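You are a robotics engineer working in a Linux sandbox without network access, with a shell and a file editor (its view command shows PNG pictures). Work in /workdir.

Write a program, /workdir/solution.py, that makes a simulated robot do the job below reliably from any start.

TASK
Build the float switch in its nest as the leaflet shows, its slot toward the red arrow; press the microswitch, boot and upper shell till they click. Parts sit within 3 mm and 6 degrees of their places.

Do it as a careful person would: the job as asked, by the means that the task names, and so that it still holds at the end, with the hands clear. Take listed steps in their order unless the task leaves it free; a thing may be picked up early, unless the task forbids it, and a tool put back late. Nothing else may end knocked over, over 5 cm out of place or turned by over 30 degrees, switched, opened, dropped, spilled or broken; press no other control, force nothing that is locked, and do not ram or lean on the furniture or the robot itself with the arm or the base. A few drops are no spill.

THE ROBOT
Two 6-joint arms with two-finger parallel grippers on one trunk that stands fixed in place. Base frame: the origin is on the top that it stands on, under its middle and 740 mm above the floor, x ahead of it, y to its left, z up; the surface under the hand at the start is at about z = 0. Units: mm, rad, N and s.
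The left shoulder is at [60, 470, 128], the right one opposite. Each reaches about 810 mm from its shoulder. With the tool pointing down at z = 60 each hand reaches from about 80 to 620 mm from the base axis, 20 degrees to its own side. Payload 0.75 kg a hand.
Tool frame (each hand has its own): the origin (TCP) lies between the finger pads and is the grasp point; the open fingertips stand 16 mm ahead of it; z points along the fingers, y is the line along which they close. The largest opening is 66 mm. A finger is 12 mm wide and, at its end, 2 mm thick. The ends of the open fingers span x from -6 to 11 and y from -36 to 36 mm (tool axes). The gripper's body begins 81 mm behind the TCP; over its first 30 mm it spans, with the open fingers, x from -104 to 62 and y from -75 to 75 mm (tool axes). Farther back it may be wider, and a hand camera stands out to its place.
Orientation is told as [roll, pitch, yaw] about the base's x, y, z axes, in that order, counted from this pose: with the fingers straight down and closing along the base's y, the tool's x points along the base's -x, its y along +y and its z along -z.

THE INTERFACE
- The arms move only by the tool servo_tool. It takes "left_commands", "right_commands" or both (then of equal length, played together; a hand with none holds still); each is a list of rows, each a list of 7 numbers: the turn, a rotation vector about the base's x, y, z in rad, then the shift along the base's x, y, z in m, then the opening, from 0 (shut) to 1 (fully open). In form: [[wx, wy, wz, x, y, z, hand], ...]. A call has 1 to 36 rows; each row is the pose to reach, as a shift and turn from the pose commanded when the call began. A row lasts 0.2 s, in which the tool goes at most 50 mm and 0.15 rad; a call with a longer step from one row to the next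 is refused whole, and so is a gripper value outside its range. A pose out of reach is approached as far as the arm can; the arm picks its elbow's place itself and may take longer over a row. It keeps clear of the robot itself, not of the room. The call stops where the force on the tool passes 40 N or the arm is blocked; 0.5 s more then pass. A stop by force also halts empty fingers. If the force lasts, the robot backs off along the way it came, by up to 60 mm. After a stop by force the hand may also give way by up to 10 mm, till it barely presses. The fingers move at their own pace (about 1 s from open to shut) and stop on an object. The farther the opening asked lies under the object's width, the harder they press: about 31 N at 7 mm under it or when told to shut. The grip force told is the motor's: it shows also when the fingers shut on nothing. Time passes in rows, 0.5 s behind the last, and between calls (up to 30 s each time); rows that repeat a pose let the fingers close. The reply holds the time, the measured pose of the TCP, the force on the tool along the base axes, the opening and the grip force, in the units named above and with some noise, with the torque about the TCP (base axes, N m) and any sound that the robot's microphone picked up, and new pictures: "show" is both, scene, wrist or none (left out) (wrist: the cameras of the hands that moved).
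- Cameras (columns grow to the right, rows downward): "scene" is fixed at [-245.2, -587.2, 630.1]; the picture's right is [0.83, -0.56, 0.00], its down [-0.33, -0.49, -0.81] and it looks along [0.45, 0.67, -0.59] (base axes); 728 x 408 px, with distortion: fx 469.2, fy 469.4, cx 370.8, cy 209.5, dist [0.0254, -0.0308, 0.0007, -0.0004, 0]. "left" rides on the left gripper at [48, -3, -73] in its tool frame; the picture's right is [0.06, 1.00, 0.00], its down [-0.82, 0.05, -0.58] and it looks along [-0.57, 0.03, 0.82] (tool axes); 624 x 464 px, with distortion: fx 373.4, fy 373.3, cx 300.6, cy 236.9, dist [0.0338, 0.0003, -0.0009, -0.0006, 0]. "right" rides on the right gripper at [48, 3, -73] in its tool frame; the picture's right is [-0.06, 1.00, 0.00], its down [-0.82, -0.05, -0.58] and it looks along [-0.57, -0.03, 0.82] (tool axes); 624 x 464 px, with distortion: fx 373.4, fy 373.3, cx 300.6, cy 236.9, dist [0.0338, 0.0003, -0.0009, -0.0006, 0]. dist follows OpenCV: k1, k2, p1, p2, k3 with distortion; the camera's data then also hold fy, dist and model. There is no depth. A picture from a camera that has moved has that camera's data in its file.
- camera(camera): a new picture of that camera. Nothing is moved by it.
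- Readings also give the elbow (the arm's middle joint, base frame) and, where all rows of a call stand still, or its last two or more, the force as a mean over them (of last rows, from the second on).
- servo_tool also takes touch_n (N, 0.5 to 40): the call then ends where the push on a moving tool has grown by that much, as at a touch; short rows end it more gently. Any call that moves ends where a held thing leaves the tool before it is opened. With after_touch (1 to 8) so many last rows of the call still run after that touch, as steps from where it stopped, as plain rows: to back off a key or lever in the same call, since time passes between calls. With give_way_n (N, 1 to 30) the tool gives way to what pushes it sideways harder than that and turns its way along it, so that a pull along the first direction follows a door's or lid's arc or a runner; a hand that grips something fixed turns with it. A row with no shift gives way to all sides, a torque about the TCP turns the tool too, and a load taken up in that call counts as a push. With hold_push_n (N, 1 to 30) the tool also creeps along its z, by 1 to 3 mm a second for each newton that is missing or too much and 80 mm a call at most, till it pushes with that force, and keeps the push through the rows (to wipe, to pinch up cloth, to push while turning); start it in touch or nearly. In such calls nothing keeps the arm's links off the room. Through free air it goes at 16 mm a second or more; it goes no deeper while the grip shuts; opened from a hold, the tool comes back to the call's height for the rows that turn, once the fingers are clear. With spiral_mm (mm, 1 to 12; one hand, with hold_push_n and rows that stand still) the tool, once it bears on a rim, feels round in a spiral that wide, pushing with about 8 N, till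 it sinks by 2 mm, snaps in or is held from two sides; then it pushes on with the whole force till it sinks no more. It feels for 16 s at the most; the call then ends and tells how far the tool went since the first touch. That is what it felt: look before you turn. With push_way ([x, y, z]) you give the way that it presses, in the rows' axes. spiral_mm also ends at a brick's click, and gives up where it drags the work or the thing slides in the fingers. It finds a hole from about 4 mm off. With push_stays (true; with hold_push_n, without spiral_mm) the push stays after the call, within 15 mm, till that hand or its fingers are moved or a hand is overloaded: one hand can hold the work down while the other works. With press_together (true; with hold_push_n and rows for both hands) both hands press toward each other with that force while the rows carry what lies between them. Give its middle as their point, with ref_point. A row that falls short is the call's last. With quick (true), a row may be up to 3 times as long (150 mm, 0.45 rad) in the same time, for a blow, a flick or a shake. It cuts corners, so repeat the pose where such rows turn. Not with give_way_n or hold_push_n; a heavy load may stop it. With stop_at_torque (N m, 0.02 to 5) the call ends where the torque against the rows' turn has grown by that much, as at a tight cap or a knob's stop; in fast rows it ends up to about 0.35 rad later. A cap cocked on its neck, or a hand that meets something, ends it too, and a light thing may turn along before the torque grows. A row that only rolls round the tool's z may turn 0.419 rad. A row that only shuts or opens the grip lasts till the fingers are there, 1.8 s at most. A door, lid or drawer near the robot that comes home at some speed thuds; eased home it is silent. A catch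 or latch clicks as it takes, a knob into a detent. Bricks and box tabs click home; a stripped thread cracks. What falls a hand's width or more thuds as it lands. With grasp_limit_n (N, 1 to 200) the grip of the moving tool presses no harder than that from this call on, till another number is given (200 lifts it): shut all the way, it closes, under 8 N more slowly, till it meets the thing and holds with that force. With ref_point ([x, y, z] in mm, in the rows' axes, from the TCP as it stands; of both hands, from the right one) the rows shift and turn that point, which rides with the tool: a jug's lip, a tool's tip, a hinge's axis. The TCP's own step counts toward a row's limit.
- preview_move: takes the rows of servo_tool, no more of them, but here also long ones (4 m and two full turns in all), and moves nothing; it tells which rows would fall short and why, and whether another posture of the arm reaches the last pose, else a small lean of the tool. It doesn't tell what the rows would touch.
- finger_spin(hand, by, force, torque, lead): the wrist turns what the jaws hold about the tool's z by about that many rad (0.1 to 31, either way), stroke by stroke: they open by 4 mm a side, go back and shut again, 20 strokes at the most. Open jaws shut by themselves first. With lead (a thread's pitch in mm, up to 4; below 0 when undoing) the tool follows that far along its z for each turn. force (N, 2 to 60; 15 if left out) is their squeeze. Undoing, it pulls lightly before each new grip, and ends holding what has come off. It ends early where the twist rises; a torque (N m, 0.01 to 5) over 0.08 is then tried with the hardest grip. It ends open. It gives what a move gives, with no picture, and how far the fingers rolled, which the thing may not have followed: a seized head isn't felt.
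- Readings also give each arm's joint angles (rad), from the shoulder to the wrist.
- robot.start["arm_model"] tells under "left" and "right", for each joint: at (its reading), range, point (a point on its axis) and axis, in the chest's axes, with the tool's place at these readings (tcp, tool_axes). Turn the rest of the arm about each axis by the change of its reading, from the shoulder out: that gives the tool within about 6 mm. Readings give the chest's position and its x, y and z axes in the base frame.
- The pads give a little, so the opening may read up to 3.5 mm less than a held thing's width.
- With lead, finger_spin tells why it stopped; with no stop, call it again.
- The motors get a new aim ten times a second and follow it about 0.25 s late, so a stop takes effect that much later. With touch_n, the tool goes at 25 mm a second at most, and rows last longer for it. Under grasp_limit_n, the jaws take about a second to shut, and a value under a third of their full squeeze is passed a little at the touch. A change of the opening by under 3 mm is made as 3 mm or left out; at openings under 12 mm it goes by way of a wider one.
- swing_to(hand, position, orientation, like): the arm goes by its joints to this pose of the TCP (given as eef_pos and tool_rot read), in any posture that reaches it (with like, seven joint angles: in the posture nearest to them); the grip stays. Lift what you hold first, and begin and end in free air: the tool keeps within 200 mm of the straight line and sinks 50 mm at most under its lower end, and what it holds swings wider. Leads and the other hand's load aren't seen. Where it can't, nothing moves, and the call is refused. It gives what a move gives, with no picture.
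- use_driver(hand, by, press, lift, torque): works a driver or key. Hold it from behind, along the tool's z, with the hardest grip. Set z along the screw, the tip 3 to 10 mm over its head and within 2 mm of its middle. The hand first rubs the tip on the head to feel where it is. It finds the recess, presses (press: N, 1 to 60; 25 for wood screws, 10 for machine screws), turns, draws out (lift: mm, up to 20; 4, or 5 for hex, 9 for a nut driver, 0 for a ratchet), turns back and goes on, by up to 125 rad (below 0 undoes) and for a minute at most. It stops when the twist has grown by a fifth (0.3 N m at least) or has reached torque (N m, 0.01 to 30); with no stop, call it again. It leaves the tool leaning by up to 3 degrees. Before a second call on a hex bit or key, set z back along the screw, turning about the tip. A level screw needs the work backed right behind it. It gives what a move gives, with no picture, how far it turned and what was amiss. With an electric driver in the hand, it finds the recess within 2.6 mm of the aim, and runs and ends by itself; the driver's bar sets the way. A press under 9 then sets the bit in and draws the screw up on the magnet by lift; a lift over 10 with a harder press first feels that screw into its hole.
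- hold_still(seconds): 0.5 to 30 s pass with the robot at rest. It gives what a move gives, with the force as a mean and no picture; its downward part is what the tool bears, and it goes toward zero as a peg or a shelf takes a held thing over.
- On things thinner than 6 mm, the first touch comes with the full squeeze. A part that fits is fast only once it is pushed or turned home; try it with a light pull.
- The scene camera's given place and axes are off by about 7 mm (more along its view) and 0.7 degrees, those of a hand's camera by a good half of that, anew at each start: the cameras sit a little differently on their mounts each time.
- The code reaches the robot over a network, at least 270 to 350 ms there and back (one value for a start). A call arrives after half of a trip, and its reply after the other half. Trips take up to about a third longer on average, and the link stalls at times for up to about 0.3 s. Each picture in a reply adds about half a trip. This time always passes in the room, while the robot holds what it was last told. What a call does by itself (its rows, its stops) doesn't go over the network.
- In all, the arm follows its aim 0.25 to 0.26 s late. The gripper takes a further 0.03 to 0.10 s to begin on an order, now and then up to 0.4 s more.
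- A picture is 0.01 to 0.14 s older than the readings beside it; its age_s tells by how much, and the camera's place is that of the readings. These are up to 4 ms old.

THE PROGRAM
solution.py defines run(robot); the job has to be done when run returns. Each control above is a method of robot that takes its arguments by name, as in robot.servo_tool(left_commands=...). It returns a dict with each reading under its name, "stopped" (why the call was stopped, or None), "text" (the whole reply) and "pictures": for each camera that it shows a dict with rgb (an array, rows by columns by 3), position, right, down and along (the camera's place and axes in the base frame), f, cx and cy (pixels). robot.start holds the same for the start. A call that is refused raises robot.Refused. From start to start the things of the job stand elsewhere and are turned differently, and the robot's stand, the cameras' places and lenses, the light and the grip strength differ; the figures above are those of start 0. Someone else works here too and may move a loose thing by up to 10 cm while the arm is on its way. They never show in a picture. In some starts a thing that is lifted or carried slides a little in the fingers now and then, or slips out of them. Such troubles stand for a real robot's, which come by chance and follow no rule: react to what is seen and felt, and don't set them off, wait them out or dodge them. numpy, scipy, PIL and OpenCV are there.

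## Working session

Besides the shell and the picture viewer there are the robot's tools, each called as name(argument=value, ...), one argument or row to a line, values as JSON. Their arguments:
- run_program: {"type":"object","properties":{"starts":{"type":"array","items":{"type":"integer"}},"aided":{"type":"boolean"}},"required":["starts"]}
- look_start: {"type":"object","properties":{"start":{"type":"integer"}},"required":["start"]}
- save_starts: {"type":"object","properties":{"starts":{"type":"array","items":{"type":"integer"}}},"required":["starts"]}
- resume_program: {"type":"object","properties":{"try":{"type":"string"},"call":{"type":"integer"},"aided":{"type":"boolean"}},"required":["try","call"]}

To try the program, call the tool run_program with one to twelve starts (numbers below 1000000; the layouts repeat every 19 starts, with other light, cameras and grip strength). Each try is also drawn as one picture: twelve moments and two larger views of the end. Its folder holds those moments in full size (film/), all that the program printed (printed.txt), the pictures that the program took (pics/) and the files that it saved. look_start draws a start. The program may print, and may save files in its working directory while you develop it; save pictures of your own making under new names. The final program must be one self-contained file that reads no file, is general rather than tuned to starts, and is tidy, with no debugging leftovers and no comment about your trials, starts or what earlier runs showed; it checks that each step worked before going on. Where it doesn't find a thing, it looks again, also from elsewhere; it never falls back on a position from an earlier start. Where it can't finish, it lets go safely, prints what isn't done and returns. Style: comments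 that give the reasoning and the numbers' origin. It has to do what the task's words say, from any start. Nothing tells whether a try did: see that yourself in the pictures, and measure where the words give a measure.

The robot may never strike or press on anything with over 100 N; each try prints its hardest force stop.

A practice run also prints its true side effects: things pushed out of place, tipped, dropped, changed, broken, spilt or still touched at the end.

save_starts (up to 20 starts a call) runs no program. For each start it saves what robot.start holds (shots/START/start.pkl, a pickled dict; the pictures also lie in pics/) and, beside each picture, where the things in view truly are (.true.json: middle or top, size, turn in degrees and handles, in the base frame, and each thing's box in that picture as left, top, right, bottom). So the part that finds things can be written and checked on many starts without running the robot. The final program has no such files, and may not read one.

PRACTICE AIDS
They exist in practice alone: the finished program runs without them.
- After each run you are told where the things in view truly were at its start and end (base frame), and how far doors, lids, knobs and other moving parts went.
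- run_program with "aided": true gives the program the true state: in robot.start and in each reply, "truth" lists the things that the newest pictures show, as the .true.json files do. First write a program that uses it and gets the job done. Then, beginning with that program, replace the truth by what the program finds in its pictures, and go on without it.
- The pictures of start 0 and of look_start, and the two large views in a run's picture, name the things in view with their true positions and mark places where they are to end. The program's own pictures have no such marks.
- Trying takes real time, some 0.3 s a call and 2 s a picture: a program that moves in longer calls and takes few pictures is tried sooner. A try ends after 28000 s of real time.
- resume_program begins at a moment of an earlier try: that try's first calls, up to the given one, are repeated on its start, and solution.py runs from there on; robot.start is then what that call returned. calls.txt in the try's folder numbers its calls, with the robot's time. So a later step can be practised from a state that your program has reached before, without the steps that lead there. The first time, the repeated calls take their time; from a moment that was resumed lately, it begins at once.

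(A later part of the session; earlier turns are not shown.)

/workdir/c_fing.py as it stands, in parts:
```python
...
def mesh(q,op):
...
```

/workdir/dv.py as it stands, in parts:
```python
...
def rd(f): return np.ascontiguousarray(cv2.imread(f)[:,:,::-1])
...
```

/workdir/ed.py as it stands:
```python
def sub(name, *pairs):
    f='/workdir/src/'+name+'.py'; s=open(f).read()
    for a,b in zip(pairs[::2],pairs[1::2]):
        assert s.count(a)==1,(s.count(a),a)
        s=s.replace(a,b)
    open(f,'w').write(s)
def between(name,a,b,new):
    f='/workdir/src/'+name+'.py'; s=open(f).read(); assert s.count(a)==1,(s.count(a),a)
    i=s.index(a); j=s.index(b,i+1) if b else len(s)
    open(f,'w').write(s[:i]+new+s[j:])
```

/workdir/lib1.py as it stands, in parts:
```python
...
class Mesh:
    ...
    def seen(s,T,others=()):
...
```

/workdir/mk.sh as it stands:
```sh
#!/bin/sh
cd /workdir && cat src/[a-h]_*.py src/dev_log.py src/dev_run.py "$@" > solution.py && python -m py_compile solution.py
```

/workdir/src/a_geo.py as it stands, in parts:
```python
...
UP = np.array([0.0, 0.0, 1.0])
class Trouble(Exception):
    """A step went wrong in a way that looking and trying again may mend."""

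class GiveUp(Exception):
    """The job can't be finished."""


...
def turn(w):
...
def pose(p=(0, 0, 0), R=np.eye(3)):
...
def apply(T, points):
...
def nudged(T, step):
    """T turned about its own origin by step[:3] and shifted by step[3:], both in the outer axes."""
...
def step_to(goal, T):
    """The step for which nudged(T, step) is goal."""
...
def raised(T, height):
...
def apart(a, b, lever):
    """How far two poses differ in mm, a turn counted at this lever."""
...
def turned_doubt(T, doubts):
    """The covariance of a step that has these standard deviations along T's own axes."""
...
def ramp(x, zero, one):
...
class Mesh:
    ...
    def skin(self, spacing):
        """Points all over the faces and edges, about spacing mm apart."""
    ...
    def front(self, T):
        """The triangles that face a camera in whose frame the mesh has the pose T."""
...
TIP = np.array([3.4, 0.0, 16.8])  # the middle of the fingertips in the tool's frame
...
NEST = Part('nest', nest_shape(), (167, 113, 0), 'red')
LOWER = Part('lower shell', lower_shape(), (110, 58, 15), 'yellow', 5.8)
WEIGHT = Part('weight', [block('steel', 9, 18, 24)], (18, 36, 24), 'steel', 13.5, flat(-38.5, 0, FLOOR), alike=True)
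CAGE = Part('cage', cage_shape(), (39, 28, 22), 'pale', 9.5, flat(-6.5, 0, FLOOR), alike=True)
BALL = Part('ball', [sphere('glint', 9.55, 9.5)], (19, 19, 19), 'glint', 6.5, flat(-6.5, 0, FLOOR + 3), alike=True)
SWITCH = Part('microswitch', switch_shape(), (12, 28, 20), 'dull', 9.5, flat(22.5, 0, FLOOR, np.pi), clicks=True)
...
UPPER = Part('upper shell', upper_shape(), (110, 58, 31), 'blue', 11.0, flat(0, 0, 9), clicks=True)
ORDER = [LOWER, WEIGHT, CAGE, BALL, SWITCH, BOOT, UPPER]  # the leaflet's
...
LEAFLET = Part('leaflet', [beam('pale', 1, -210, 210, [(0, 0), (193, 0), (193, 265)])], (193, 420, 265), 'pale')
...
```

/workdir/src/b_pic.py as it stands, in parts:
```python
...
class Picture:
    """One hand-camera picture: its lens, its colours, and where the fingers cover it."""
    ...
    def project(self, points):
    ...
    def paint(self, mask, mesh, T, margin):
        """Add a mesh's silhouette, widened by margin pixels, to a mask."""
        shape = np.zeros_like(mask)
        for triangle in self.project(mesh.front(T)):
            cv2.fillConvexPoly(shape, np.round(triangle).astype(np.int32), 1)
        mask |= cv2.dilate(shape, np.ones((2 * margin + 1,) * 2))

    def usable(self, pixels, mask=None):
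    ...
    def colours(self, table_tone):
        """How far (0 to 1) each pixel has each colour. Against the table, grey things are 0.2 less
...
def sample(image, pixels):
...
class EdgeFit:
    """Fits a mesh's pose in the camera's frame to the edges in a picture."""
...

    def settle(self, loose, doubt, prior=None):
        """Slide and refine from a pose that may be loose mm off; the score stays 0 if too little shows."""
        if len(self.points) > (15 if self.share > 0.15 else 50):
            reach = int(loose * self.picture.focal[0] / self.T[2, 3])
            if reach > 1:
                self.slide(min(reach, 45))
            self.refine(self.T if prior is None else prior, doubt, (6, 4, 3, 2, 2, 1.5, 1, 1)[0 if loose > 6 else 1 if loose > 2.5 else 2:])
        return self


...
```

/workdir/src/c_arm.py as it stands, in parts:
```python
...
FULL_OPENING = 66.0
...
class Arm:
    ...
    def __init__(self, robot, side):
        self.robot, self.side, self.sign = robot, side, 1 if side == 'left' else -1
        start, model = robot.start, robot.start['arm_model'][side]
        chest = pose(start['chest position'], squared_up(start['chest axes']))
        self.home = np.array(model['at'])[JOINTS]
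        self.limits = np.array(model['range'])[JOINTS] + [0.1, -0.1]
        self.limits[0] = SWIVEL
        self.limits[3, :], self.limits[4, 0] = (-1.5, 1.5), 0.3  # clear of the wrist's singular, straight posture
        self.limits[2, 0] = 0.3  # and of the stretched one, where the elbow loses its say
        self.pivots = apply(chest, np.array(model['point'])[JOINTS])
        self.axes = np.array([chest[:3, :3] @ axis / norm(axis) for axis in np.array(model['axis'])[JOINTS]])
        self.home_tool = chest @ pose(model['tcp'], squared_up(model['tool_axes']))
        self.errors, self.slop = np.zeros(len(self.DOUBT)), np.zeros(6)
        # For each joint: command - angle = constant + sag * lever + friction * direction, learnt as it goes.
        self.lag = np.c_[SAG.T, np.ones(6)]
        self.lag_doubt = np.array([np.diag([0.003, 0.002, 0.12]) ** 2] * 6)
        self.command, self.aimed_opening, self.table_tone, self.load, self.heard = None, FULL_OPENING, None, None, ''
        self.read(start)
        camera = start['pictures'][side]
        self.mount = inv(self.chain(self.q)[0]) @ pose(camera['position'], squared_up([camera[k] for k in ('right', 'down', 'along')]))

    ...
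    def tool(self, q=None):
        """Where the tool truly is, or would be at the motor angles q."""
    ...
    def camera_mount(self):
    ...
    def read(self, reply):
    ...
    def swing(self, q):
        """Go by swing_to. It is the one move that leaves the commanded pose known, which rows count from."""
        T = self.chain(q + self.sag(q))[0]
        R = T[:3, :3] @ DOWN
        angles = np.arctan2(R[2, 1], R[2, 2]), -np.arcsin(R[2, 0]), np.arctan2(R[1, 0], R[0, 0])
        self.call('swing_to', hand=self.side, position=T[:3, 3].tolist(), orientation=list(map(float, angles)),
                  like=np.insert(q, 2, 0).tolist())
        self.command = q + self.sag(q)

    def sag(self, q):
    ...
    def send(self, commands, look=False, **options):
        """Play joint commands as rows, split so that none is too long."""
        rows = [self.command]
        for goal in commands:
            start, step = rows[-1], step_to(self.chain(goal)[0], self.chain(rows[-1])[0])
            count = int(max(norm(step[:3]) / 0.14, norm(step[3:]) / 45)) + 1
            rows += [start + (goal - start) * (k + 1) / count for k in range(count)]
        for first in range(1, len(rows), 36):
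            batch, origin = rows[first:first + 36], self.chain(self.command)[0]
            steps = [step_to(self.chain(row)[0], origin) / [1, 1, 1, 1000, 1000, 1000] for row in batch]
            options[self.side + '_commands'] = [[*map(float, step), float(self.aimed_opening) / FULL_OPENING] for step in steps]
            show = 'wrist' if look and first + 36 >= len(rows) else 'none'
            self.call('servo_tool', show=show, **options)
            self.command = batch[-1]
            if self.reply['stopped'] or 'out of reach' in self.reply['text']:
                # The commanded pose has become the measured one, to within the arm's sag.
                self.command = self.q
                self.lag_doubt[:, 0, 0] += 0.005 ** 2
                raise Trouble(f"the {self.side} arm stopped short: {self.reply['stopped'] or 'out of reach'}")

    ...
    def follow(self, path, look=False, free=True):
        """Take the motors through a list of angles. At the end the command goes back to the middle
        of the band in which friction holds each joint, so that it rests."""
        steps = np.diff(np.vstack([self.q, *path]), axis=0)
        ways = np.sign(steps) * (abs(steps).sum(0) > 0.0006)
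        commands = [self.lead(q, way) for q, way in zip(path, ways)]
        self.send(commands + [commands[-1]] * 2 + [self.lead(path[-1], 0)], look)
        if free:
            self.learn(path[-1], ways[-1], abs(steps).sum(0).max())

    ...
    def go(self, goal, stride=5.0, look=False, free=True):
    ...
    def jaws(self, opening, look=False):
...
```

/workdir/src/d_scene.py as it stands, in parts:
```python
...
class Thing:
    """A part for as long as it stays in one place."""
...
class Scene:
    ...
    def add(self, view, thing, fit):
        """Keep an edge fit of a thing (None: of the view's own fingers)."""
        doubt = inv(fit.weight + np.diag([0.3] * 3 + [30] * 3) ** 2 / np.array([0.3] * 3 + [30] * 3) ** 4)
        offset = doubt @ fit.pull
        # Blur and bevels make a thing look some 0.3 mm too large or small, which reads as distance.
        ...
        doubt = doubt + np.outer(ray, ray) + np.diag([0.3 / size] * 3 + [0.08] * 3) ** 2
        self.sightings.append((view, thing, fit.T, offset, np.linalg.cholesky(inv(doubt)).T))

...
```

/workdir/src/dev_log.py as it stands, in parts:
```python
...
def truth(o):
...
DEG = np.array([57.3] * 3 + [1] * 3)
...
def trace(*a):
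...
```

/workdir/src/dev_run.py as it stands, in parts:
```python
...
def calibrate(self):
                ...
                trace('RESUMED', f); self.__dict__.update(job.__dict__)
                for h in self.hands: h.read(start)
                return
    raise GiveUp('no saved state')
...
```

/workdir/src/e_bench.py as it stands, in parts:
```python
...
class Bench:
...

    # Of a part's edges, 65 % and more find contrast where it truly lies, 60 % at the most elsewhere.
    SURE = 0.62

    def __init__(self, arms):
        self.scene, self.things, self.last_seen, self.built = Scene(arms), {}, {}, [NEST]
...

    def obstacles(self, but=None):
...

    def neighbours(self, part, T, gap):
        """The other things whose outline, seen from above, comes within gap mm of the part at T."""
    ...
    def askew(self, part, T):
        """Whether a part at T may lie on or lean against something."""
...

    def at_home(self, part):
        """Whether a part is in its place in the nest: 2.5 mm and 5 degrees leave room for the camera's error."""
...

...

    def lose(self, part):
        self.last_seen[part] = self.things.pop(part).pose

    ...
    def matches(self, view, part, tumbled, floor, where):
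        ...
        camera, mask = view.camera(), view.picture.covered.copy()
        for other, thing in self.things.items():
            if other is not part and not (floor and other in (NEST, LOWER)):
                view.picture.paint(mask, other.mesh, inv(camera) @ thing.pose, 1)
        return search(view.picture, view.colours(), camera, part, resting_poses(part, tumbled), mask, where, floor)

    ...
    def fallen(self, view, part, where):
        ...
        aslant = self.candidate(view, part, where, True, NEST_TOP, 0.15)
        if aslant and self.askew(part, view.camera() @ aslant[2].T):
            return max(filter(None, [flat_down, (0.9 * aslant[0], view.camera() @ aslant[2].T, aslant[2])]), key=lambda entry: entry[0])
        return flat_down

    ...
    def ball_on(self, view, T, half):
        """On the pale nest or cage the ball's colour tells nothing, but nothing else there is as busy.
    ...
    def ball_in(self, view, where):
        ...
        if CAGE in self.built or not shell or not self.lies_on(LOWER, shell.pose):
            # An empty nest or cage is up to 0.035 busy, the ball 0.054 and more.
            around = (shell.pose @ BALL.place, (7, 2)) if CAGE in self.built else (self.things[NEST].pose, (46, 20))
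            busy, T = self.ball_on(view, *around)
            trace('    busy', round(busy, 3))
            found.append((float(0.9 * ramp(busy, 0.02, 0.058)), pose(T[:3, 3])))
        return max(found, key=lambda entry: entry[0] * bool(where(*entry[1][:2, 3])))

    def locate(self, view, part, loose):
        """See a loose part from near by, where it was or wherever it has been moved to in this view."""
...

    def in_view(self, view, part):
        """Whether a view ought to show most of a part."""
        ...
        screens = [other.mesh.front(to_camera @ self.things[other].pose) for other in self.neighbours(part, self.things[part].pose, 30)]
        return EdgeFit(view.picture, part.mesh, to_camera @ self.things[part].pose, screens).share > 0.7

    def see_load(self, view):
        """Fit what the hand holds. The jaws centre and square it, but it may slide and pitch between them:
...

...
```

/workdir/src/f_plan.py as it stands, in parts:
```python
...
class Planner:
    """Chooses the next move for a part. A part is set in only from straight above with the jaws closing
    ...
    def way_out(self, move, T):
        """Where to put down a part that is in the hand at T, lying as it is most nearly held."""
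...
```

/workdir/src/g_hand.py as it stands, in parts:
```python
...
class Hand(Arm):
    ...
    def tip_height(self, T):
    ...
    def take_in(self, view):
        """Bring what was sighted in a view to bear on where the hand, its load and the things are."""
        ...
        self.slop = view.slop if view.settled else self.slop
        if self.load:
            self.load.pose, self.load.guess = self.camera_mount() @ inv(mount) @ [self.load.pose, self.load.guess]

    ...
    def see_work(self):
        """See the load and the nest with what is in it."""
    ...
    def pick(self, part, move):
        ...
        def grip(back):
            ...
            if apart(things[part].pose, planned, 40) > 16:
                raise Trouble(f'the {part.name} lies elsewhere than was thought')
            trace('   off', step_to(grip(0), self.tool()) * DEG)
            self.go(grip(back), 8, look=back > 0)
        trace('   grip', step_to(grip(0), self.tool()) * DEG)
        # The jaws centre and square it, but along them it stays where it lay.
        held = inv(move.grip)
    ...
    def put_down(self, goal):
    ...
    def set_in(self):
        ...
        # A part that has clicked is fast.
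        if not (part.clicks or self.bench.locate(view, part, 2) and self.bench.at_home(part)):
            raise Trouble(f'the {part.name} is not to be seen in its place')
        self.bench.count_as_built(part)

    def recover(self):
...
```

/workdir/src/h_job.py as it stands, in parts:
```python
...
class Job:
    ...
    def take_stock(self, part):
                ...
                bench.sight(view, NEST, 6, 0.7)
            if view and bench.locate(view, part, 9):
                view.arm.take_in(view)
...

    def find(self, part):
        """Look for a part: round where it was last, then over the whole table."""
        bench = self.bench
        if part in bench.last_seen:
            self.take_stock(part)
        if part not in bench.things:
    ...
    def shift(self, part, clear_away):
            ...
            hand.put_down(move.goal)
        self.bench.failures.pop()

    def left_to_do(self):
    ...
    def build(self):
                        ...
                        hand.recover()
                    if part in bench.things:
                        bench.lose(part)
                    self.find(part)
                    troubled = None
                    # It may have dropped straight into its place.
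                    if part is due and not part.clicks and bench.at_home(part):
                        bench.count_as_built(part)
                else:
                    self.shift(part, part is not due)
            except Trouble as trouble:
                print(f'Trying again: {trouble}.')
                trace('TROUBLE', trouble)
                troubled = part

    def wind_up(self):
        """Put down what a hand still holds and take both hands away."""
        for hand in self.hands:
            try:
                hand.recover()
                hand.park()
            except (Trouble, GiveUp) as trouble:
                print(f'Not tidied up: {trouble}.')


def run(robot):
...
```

View /workdir/tmp/a.png

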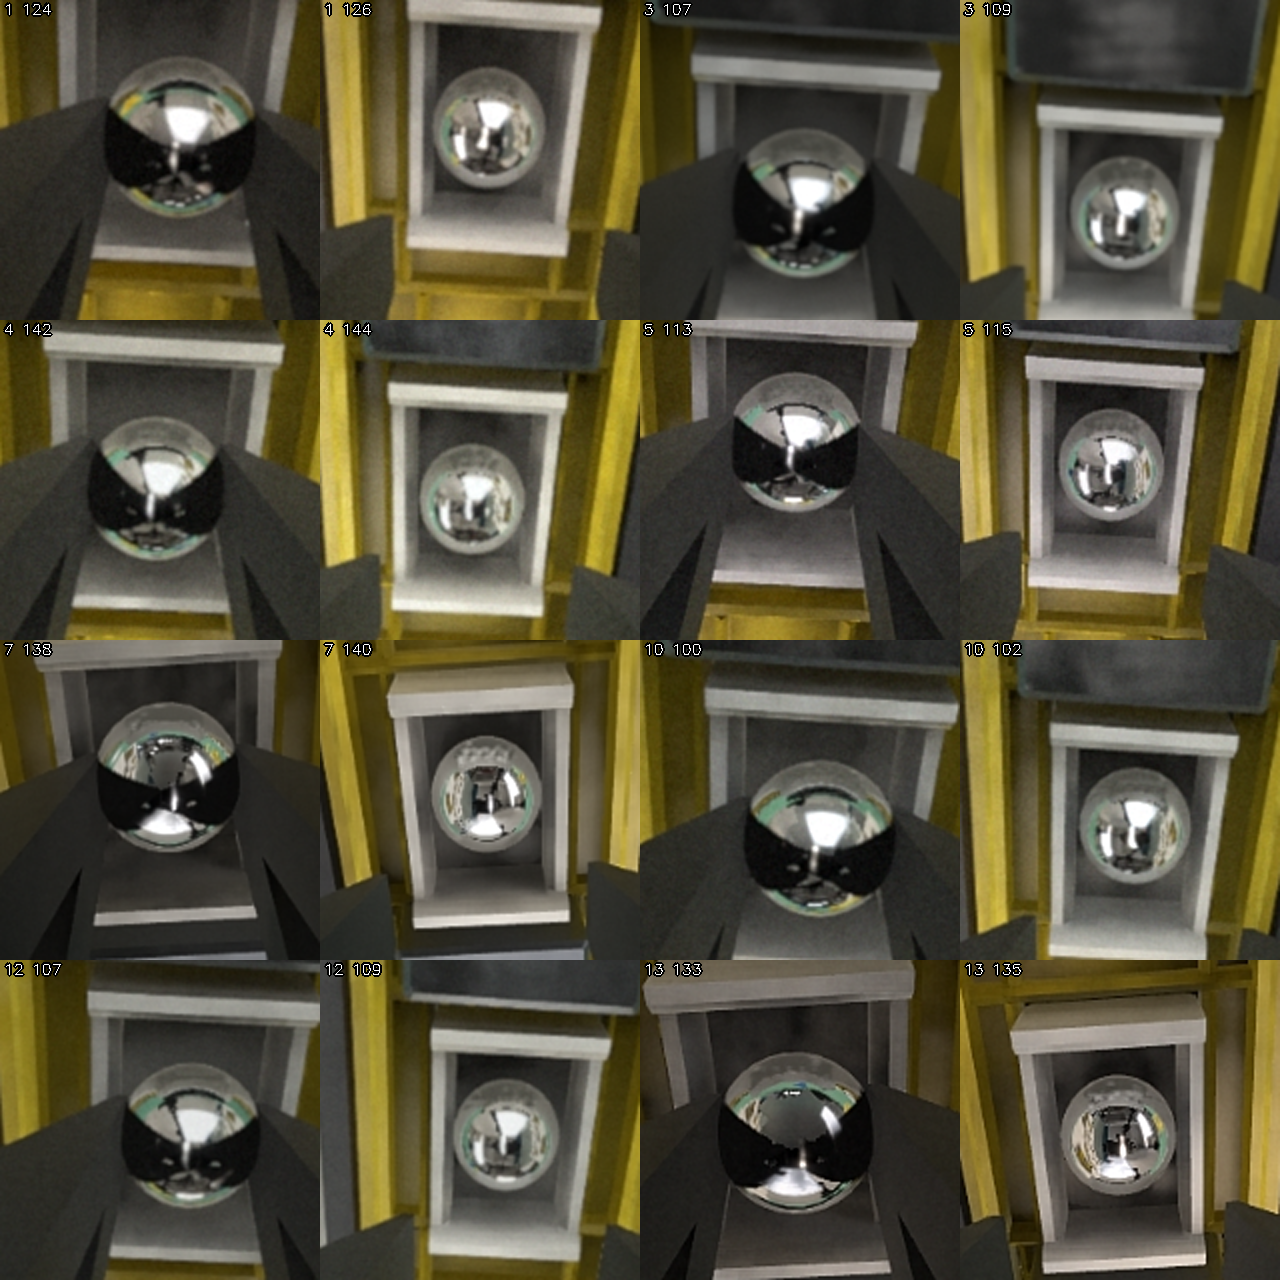

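```bash
cd /workdir && python - <<'E'
from ed import *
sub('a_geo','''class GiveUp(Exception):''','''class Moved(Trouble):
    """A part has been found elsewhere than the move was planned for."""


class GiveUp(Exception):''')
sub('b_pic',"""        for triangle in self.project(mesh.front(T)):
""","""        triangles = mesh.front(T)
        for triangle in self.project(triangles[triangles[..., 2].min(1) > 5]):
""","    def settle(self, loose, doubt, prior=None):",'''    def verdict(self):
        """What the edges alone tell: a step from the fitted pose, and its covariance."""
        doubt = inv(self.weight + np.diag([0.3] * 3 + [30] * 3) ** 2 / np.array([0.3] * 3 + [30] * 3) ** 4)
        # Blur and bevels make a thing look some 0.3 mm too large or small, which reads as distance.
        size = np.ptp(self.points, axis=0).max()
        ray = np.r_[0, 0, 0, self.T[:3, 3] * 0.4 / size]
        return doubt @ self.pull, doubt + np.outer(ray, ray) + np.diag([0.3 / size] * 3 + [0.08] * 3) ** 2

    def settle(self, loose, doubt, prior=None):''',
"inv(self.weight + np.diag([0.3] * 3 + [30] * 3) ** 2 / np.array([0.3] * 3 + [30] * 3) ** 4)","inv(self.weight + np.diag(np.repeat([0.3, 30], 3) ** -2))")
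between('d_scene',"        doubt = inv(fit.weight","        self.sightings.append","        offset, doubt = fit.verdict()\n")
# ---- arm: re-sync after a stop
sub('c_arm',"""                # The commanded pose has become the measured one, to within the arm's sag.
                self.command = self.q
                self.lag_doubt[:, 0, 0] += 0.005 ** 2
""","""                # The commanded pose has become the measured one, from which the arm may have sagged since.
                self.command, self.command_known = self.q + self.sag(self.q) / 2, False
""","        self.command = q + self.sag(q)\n","        self.command, self.command_known = q + self.sag(q), True\n",
"        self.command, self.aimed_opening, self.table_tone, self.load, self.heard = None, FULL_OPENING, None, None, ''\n",
"        self.command, self.command_known, self.aimed_opening = None, False, FULL_OPENING\n        self.table_tone, self.load, self.heard = None, None, ''\n",
"        if free:\n","        if free and self.command_known:\n")
# ---- bench
between('e_bench',"    def at_home(self, part):","    def lose(self, part):",'''    def home(self, part):
        return self.things[NEST if part is LOWER else LOWER].pose @ part.place

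    def count_as_built(self, part):
        """Its pocket holds a part within half a millimetre, which is closer than one view tells."""
        self.things[part] = Thing(part, self.home(part), (0.002, 0.002, 0.1, 5, 5, 0.3))
        self.built.append(part)

''')
sub('e_bench',"""        for other, thing in self.things.items():
            if other is not part and not (floor and other in (NEST, LOWER)):
                view.picture.paint(mask, other.mesh, inv(camera) @ thing.pose, 1)
""","""        # Against the pale nest, only a part of a strong colour stands out.
        grounds = () if not floor else (LOWER,) if part in (WEIGHT, CAGE, SWITCH) else (LOWER, NEST)
        for other in (NEST, *ORDER, LEAFLET):
            if other is not part and other in self.things:
                shape = np.zeros_like(mask)
                view.picture.paint(shape, other.mesh, inv(camera) @ self.things[other].pose, 1)
                mask = mask & ~shape | view.picture.covered if other in grounds else mask | shape
""",
"        if aslant and self.askew(part, view.camera() @ aslant[2].T):\n","        if aslant and self.askew(part, view.camera() @ aslant[2].T) and -6 < apply(view.camera() @ aslant[2].T, part.feet)[:, 2].min() < 45:\n")
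between('e_bench',"    def see_load(self, view):",None,'''    def ball_off_middle(self, view):
        """How far along its cage the ball lies from the middle; None if it isn't seen in there."""
        busy, T = self.ball_on(view, self.home(BALL), (7, 1))
        fit = self.fit(view, BALL, T, 2, 0.001)
        off = apply(inv(self.home(BALL)) @ view.camera() @ fit.T, BALL.middle)[0]
        trace('    ball in cage', round(busy, 3), round(fit.score, 2), round(off, 1), round((inv(self.home(BALL)) @ T)[0, 3], 1))
        return None if busy < self.BUSY else off if fit.score > 0.6 else (inv(self.home(BALL)) @ T)[0, 3]

    def in_place(self, view, part, sure=0.4):
        """Whether a view shows a part in its place: its edges, and its colour where an empty pocket would be yellow."""
        if part is BALL:
            return self.ball_off_middle(view) is not None
        fit = self.fit(view, part, self.home(part), 1.5, 0.005)
        pixels = view.picture.project(apply(fit.T, part.skin[part.skin[:, 2] > 0.7 * part.size[2]]))
        colour = sample(view.colours()['yellow' if part is LOWER else 'dull'], pixels[None])[0][view.picture.usable(pixels)]
        trace('    in place', part.name, round(fit.score, 2), round(colour.mean(), 2), step_to(view.camera() @ fit.T, self.home(part)) * DEG)
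        return fit.score > sure and colour.mean() > 0.6 and apart(view.camera() @ fit.T, self.home(part), 25) < 2.8

    def see_load(self, view):
        """Fit what the hand holds; tells whether it is seen. The jaws centre and square it,
        but it may have slid down and pitched between them."""
        load, camera, to_camera = view.arm.load, view.camera(), inv(view.arm.camera_mount())
        near = self.neighbours(load.part, camera @ to_camera @ load.pose, 20)
        screens = [other.mesh.front(inv(camera) @ self.things[other].pose) for other in near]
        down = -camera[2, :3] @ to_camera[:3, :3] * [1, 0, 1]
        axes, pitching = to_camera @ pose(R=turn([0, np.arctan2(down[0], down[2]), 0])), load.part is not BALL
        stayed, slid = (turned_doubt(axes, [0.006, 0.006 + pitch * pitching, 0.006, 0.8, 0.4, slide]) for pitch, slide in ((0.01, 1), (0.08, 6)))

        def fit(T, loose):
            edges = EdgeFit(view.picture, load.part.mesh, to_camera @ T, screens)
            return edges.settle(loose, slid, edges.T)
        best = max(fit(load.pose, 0), fit(load.pose, 2), key=lambda edges: edges.score)
        for pitch, slide in product((0, 0.15, -0.15, 0.3, -0.3)[:1 + 4 * pitching], (2, 7, 12)):
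            if best.score < 0.68:
                other = fit(pose(TIP + down * slide, turn([0, pitch, 0])) @ pose(-TIP) @ load.guess, 5)
                best = other if other.score > best.score + 0.08 else best
        if best.score > 0.5:
            # Weigh what is seen against how it was taken, as having stayed or, where that explains it far better, slid.
            (offset, doubt), taken = best.verdict(), to_camera @ load.guess
            step = step_to(best.T, taken) + offset
            surprise = [step @ inv(prior + doubt) @ step for prior in (stayed, slid)]
            prior = slid if surprise[0] > surprise[1] + 9 else stayed
            load.pose = inv(to_camera) @ nudged(taken, prior @ inv(prior + doubt) @ step)
            trace('    load', round(best.score, 2), round(best.share, 2), step_to(inv(to_camera) @ best.T, load.guess) * DEG, step_to(load.pose, load.guess) * DEG, 'SLID' * (prior is slid))
        else: trace('    load NOT SEEN', round(best.score, 2), round(best.share, 2))
        view.screens = [load.part.mesh.front(to_camera @ load.pose)]
        return best.score > 0.5 or load.part is BALL
''')
sub('e_bench',"    SURE = 0.62\n","    SURE = 0.62\n    BUSY = 0.038  # an empty nest or cage is up to 0.034 busy (see Picture.colours), the ball 0.041 to 0.085\n",
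"            # An empty nest or cage is up to 0.035 busy, the ball 0.054 and more.\n","",
"            trace('    busy', round(busy, 3))\n","",
"float(0.9 * ramp(busy, 0.02, 0.058))","min(0.9, 0.55 * busy / self.BUSY)")
# ---- hand
sub('g_hand',"raise Trouble(f'the {part.name} lies elsewhere than was thought')","raise Moved(f'the {part.name} lies elsewhere than was thought')",
"""        trace('   grip', step_to(grip(0), self.tool()) * DEG)
""","""        for _ in range(3):
            trace('   grip', step_to(grip(0), self.tool()) * DEG)
            if apart(self.tool(), grip(0), 0) < 1.8:
                break
            self.go(grip(0), 2, free=False)
        if apart(self.tool(), grip(0), 0) > 4:
            raise Trouble(f'something keeps the fingers from the {part.name}')
""",
"""        if not (part.clicks or self.bench.locate(view, part, 2) and self.bench.at_home(part)):
            raise Trouble(f'the {part.name} is not to be seen in its place')
        self.bench.count_as_built(part)
""",'''        if not (part.clicks or self.bench.in_place(view, part)):
            raise Trouble(f'the {part.name} is not to be seen in its place')
        self.bench.count_as_built(part)
        if BALL in self.bench.built and part is not UPPER:
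            self.centre_ball(view)

    def centre_ball(self, view):
        """The ball has 7 mm to roll either way. Off its middle, roll it back under the shut fingertips, which go twice as far as it does."""
        def tips(along, height):
            return pose(apply(self.bench.home(BALL), [along, 0, BALL.size[2] + height]), self.over_nest) @ pose(-TIP)
        for _ in range(3):
            off = self.bench.ball_off_middle(view) if self.bench.in_view(view, BALL, 0.4) else None
            if off is None or abs(off) < 2.2:
                return
            self.jaws(0)
            self.go(tips(1.5 * off, 6))
            for along, height in ((1.5 * off, -2), (-0.5 * off, -2), (-0.5 * off, 6)):
                self.go(tips(along, height), 1.5, free=False)
                trace('   roll', step_to(self.tool(), tips(along, height)) * DEG, self.reply[self.side + '_force'])
            self.aimed_opening = 40
            self.go(tips(0, 25), look=True)
            view = self.see_work()
''',"self.over_nest)","R)","        def tips(along, height):\n","        R = self.tool()[:3, :3]\n\n        def tips(along, height):\n")
between('g_hand',"        if self.load:\n            self.go(raised(self.tool(), max(50",None,'''        if not self.load and self.tip_height(self.tool()) < 45:
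            self.jaws(max(self.opening, self.move.width + 7))
            self.go(self.tool() @ pose(-UP * 40), 8)
        if self.load or not self.command_known:
            self.go(raised(self.tool(), max(65 - self.tip_height(self.tool()), 1)), 8)
        if not self.command_known:
            self.swing(self.q)
        if self.load:
            move = Planner(self.bench, [self], self.load.part).way_out(self.move, self.tool() @ self.load.pose)
            if not move:
                raise GiveUp(f'there is no place to put the {self.load.part.name} down')
            self.move = move
            self.put_down(move.goal)
''')
sub('e_bench',"    def in_view(self, view, part):","    def in_view(self, view, part, share=0.7):","screens).share > 0.7","screens).share > share")
# ---- job
between('h_job',"            if view and bench.locate(view, part, 9):","    def find(self, part):",'''            # It may have dropped straight into its place.
            due = view and part is self.left_to_do()[0] and not part.clicks and apart(bench.things[part].pose, bench.home(part), 0) < 30
            if due and bench.in_place(view, part, 0.68):
                bench.count_as_built(part)
                break
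            if view and bench.locate(view, part, 9):
                view.arm.take_in(view)
                break
            bench.lose(part)
        for other in ORDER if view else ():
            if other is part or other not in bench.things or not bench.in_view(view, other):
                continue
            if other not in bench.built:
                if not bench.locate(view, other, 3):
                    bench.lose(other)
            elif other in (WEIGHT, CAGE, BALL) and not bench.in_place(view, other):
                bench.built.remove(other)
                bench.lose(other)

''')
sub('h_job',"""                    # It may have dropped straight into its place.
                    if part is due and not part.clicks and bench.at_home(part):
                        bench.count_as_built(part)
""","",
"                    if part in bench.things:\n                        bench.lose(part)\n                    self.find(part)\n",
"                    if part not in bench.built:\n                        self.find(part)\n",
"        if part in bench.last_seen:\n","        if part in bench.things or part in bench.last_seen:\n",
"                troubled = part\n","                troubled = None if isinstance(trouble, Moved) else part\n")
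sub('g_hand',"                raise Moved(","                self.bench.failures.pop()\n                raise Moved(")
sub('dev_run',"                for h in self.hands: h.read(start)\n","                for h in self.hands: h.heard = ''; h.read(start); h.command_known = True\n")
E
./mk.sh; python - <<'E'
# offline check of the ball fits on logged pictures
from fv import *
for s in (1,3,4,5,6,7,10,12,13,14,15):
    L=load(f'012_start{s}',False); out=[]
    for e in L:
        o=e['o']
        if not(o and o['pictures']): continue
        side=list(o['pictures'])[0]; t=truth(o)
        fs=[f for f in e.get('fits',[]) if f[0]=='lower shell' and f[2]>.6]
        if not fs or o[side+'_grip_force']>5 or BALL not in t or CAGE not in t or 'upper' in e['tag']: continue
        d=np.array(t[BALL]['centre'])-t[CAGE]['centre']
        if norm(d)>9: continue
        p=o['pictures'][side]; p['rgb']=rd(p['file']); pic=Picture(p); TL=fs[0][1]; T=TL@BALL.place
        f=EdgeFit(pic,BALL.mesh,T,[CAGE.mesh.front(TL@CAGE.place)]).settle(3,turned_doubt(TL,[.001,.001,.06,3,3,.1]))
        out.append('%d: %.2f %.2f %.1f(%d)'%(e['i'],f.score,f.share,apply(inv(T)@f.T,BALL.middle)[0],-d[1]))
    print(s,' | '.join(out))
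E
```

```text
1 126: 0.96 1.00 1.0(2) | 171: 0.97 1.00 0.8(2) | 190: 0.91 0.95 0.8(2)
3 109: 0.88 1.00 -0.8(0) | 152: 0.97 1.00 -0.8(0)
4 144: 0.97 1.00 0.8(1) | 191: 0.97 0.91 1.0(1) | 209: 0.87 0.95 0.5(1)
5 115: 0.91 1.00 -1.0(-1) | 154: 0.95 1.00 -1.2(-1)
6 109: 0.95 1.00 0.5(0) | 161: 0.23 1.00 1.7(1) | 175: 0.96 1.00 3.6(4) | 193: 0.46 1.00 -2.1(4) | 236: 0.50 0.83 1.1(4) | 255: 0.77 0.93 2.4(4)
7 140: 0.88 1.00 1.0(1) | 170: 0.95 1.00 0.8(1) | 187: 0.91 0.95 0.8(1)
10 102: 0.88 1.00 -0.8(-1) | 144: 0.98 1.00 -1.1(-1) | 163: 0.96 0.93 -1.1(-1)
12 109: 0.94 1.00 -0.3(-1) | 154: 0.89 1.00 -0.3(0)
13 135: 0.93 1.00 0.2(1) | 178: 0.96 1.00 -0.1(1) | 198: 0.91 0.91 -0.1(1)
14 101: 0.91 1.00 0.2(1) | 131: 0.93 1.00 -0.0(0) | 147: 0.86 0.89 -0.2(1)
15 114: 0.93 1.00 -0.5(-1) | 157: 0.96 1.00 -0.9(-1) | 176: 0.90 0.95 -1.0(-1)
```

```bash
cd /workdir && wc -l src/*.py && cat mk.sh && ls runs | tail -30
```

```text
   293 src/a_geo.py
   226 src/b_pic.py
   199 src/c_arm.py
   106 src/d_scene.py
    47 src/dev_log.py
    35 src/dev_run.py
   295 src/e_bench.py
   181 src/f_plan.py
   266 src/g_hand.py
   173 src/h_job.py
    59 src/x_data.py
  1880 total
#!/bin/sh
cd /workdir && cat src/[a-h]_*.py src/dev_log.py src/dev_run.py "$@" > solution.py && python -m py_compile solution.py
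008_start11
008_start13
008_start16
008_start4
009_start0
009_start16
009_start2
009_start9
010_start0
010_start15
010_start16
010_start2
010_start5
010_start9
011_start0
011_start2
011_start5
011_start9
012_start1
012_start10
012_start12
012_start13
012_start14
012_start15
012_start3
012_start4
012_start5
012_start6
012_start7
012_start8
```

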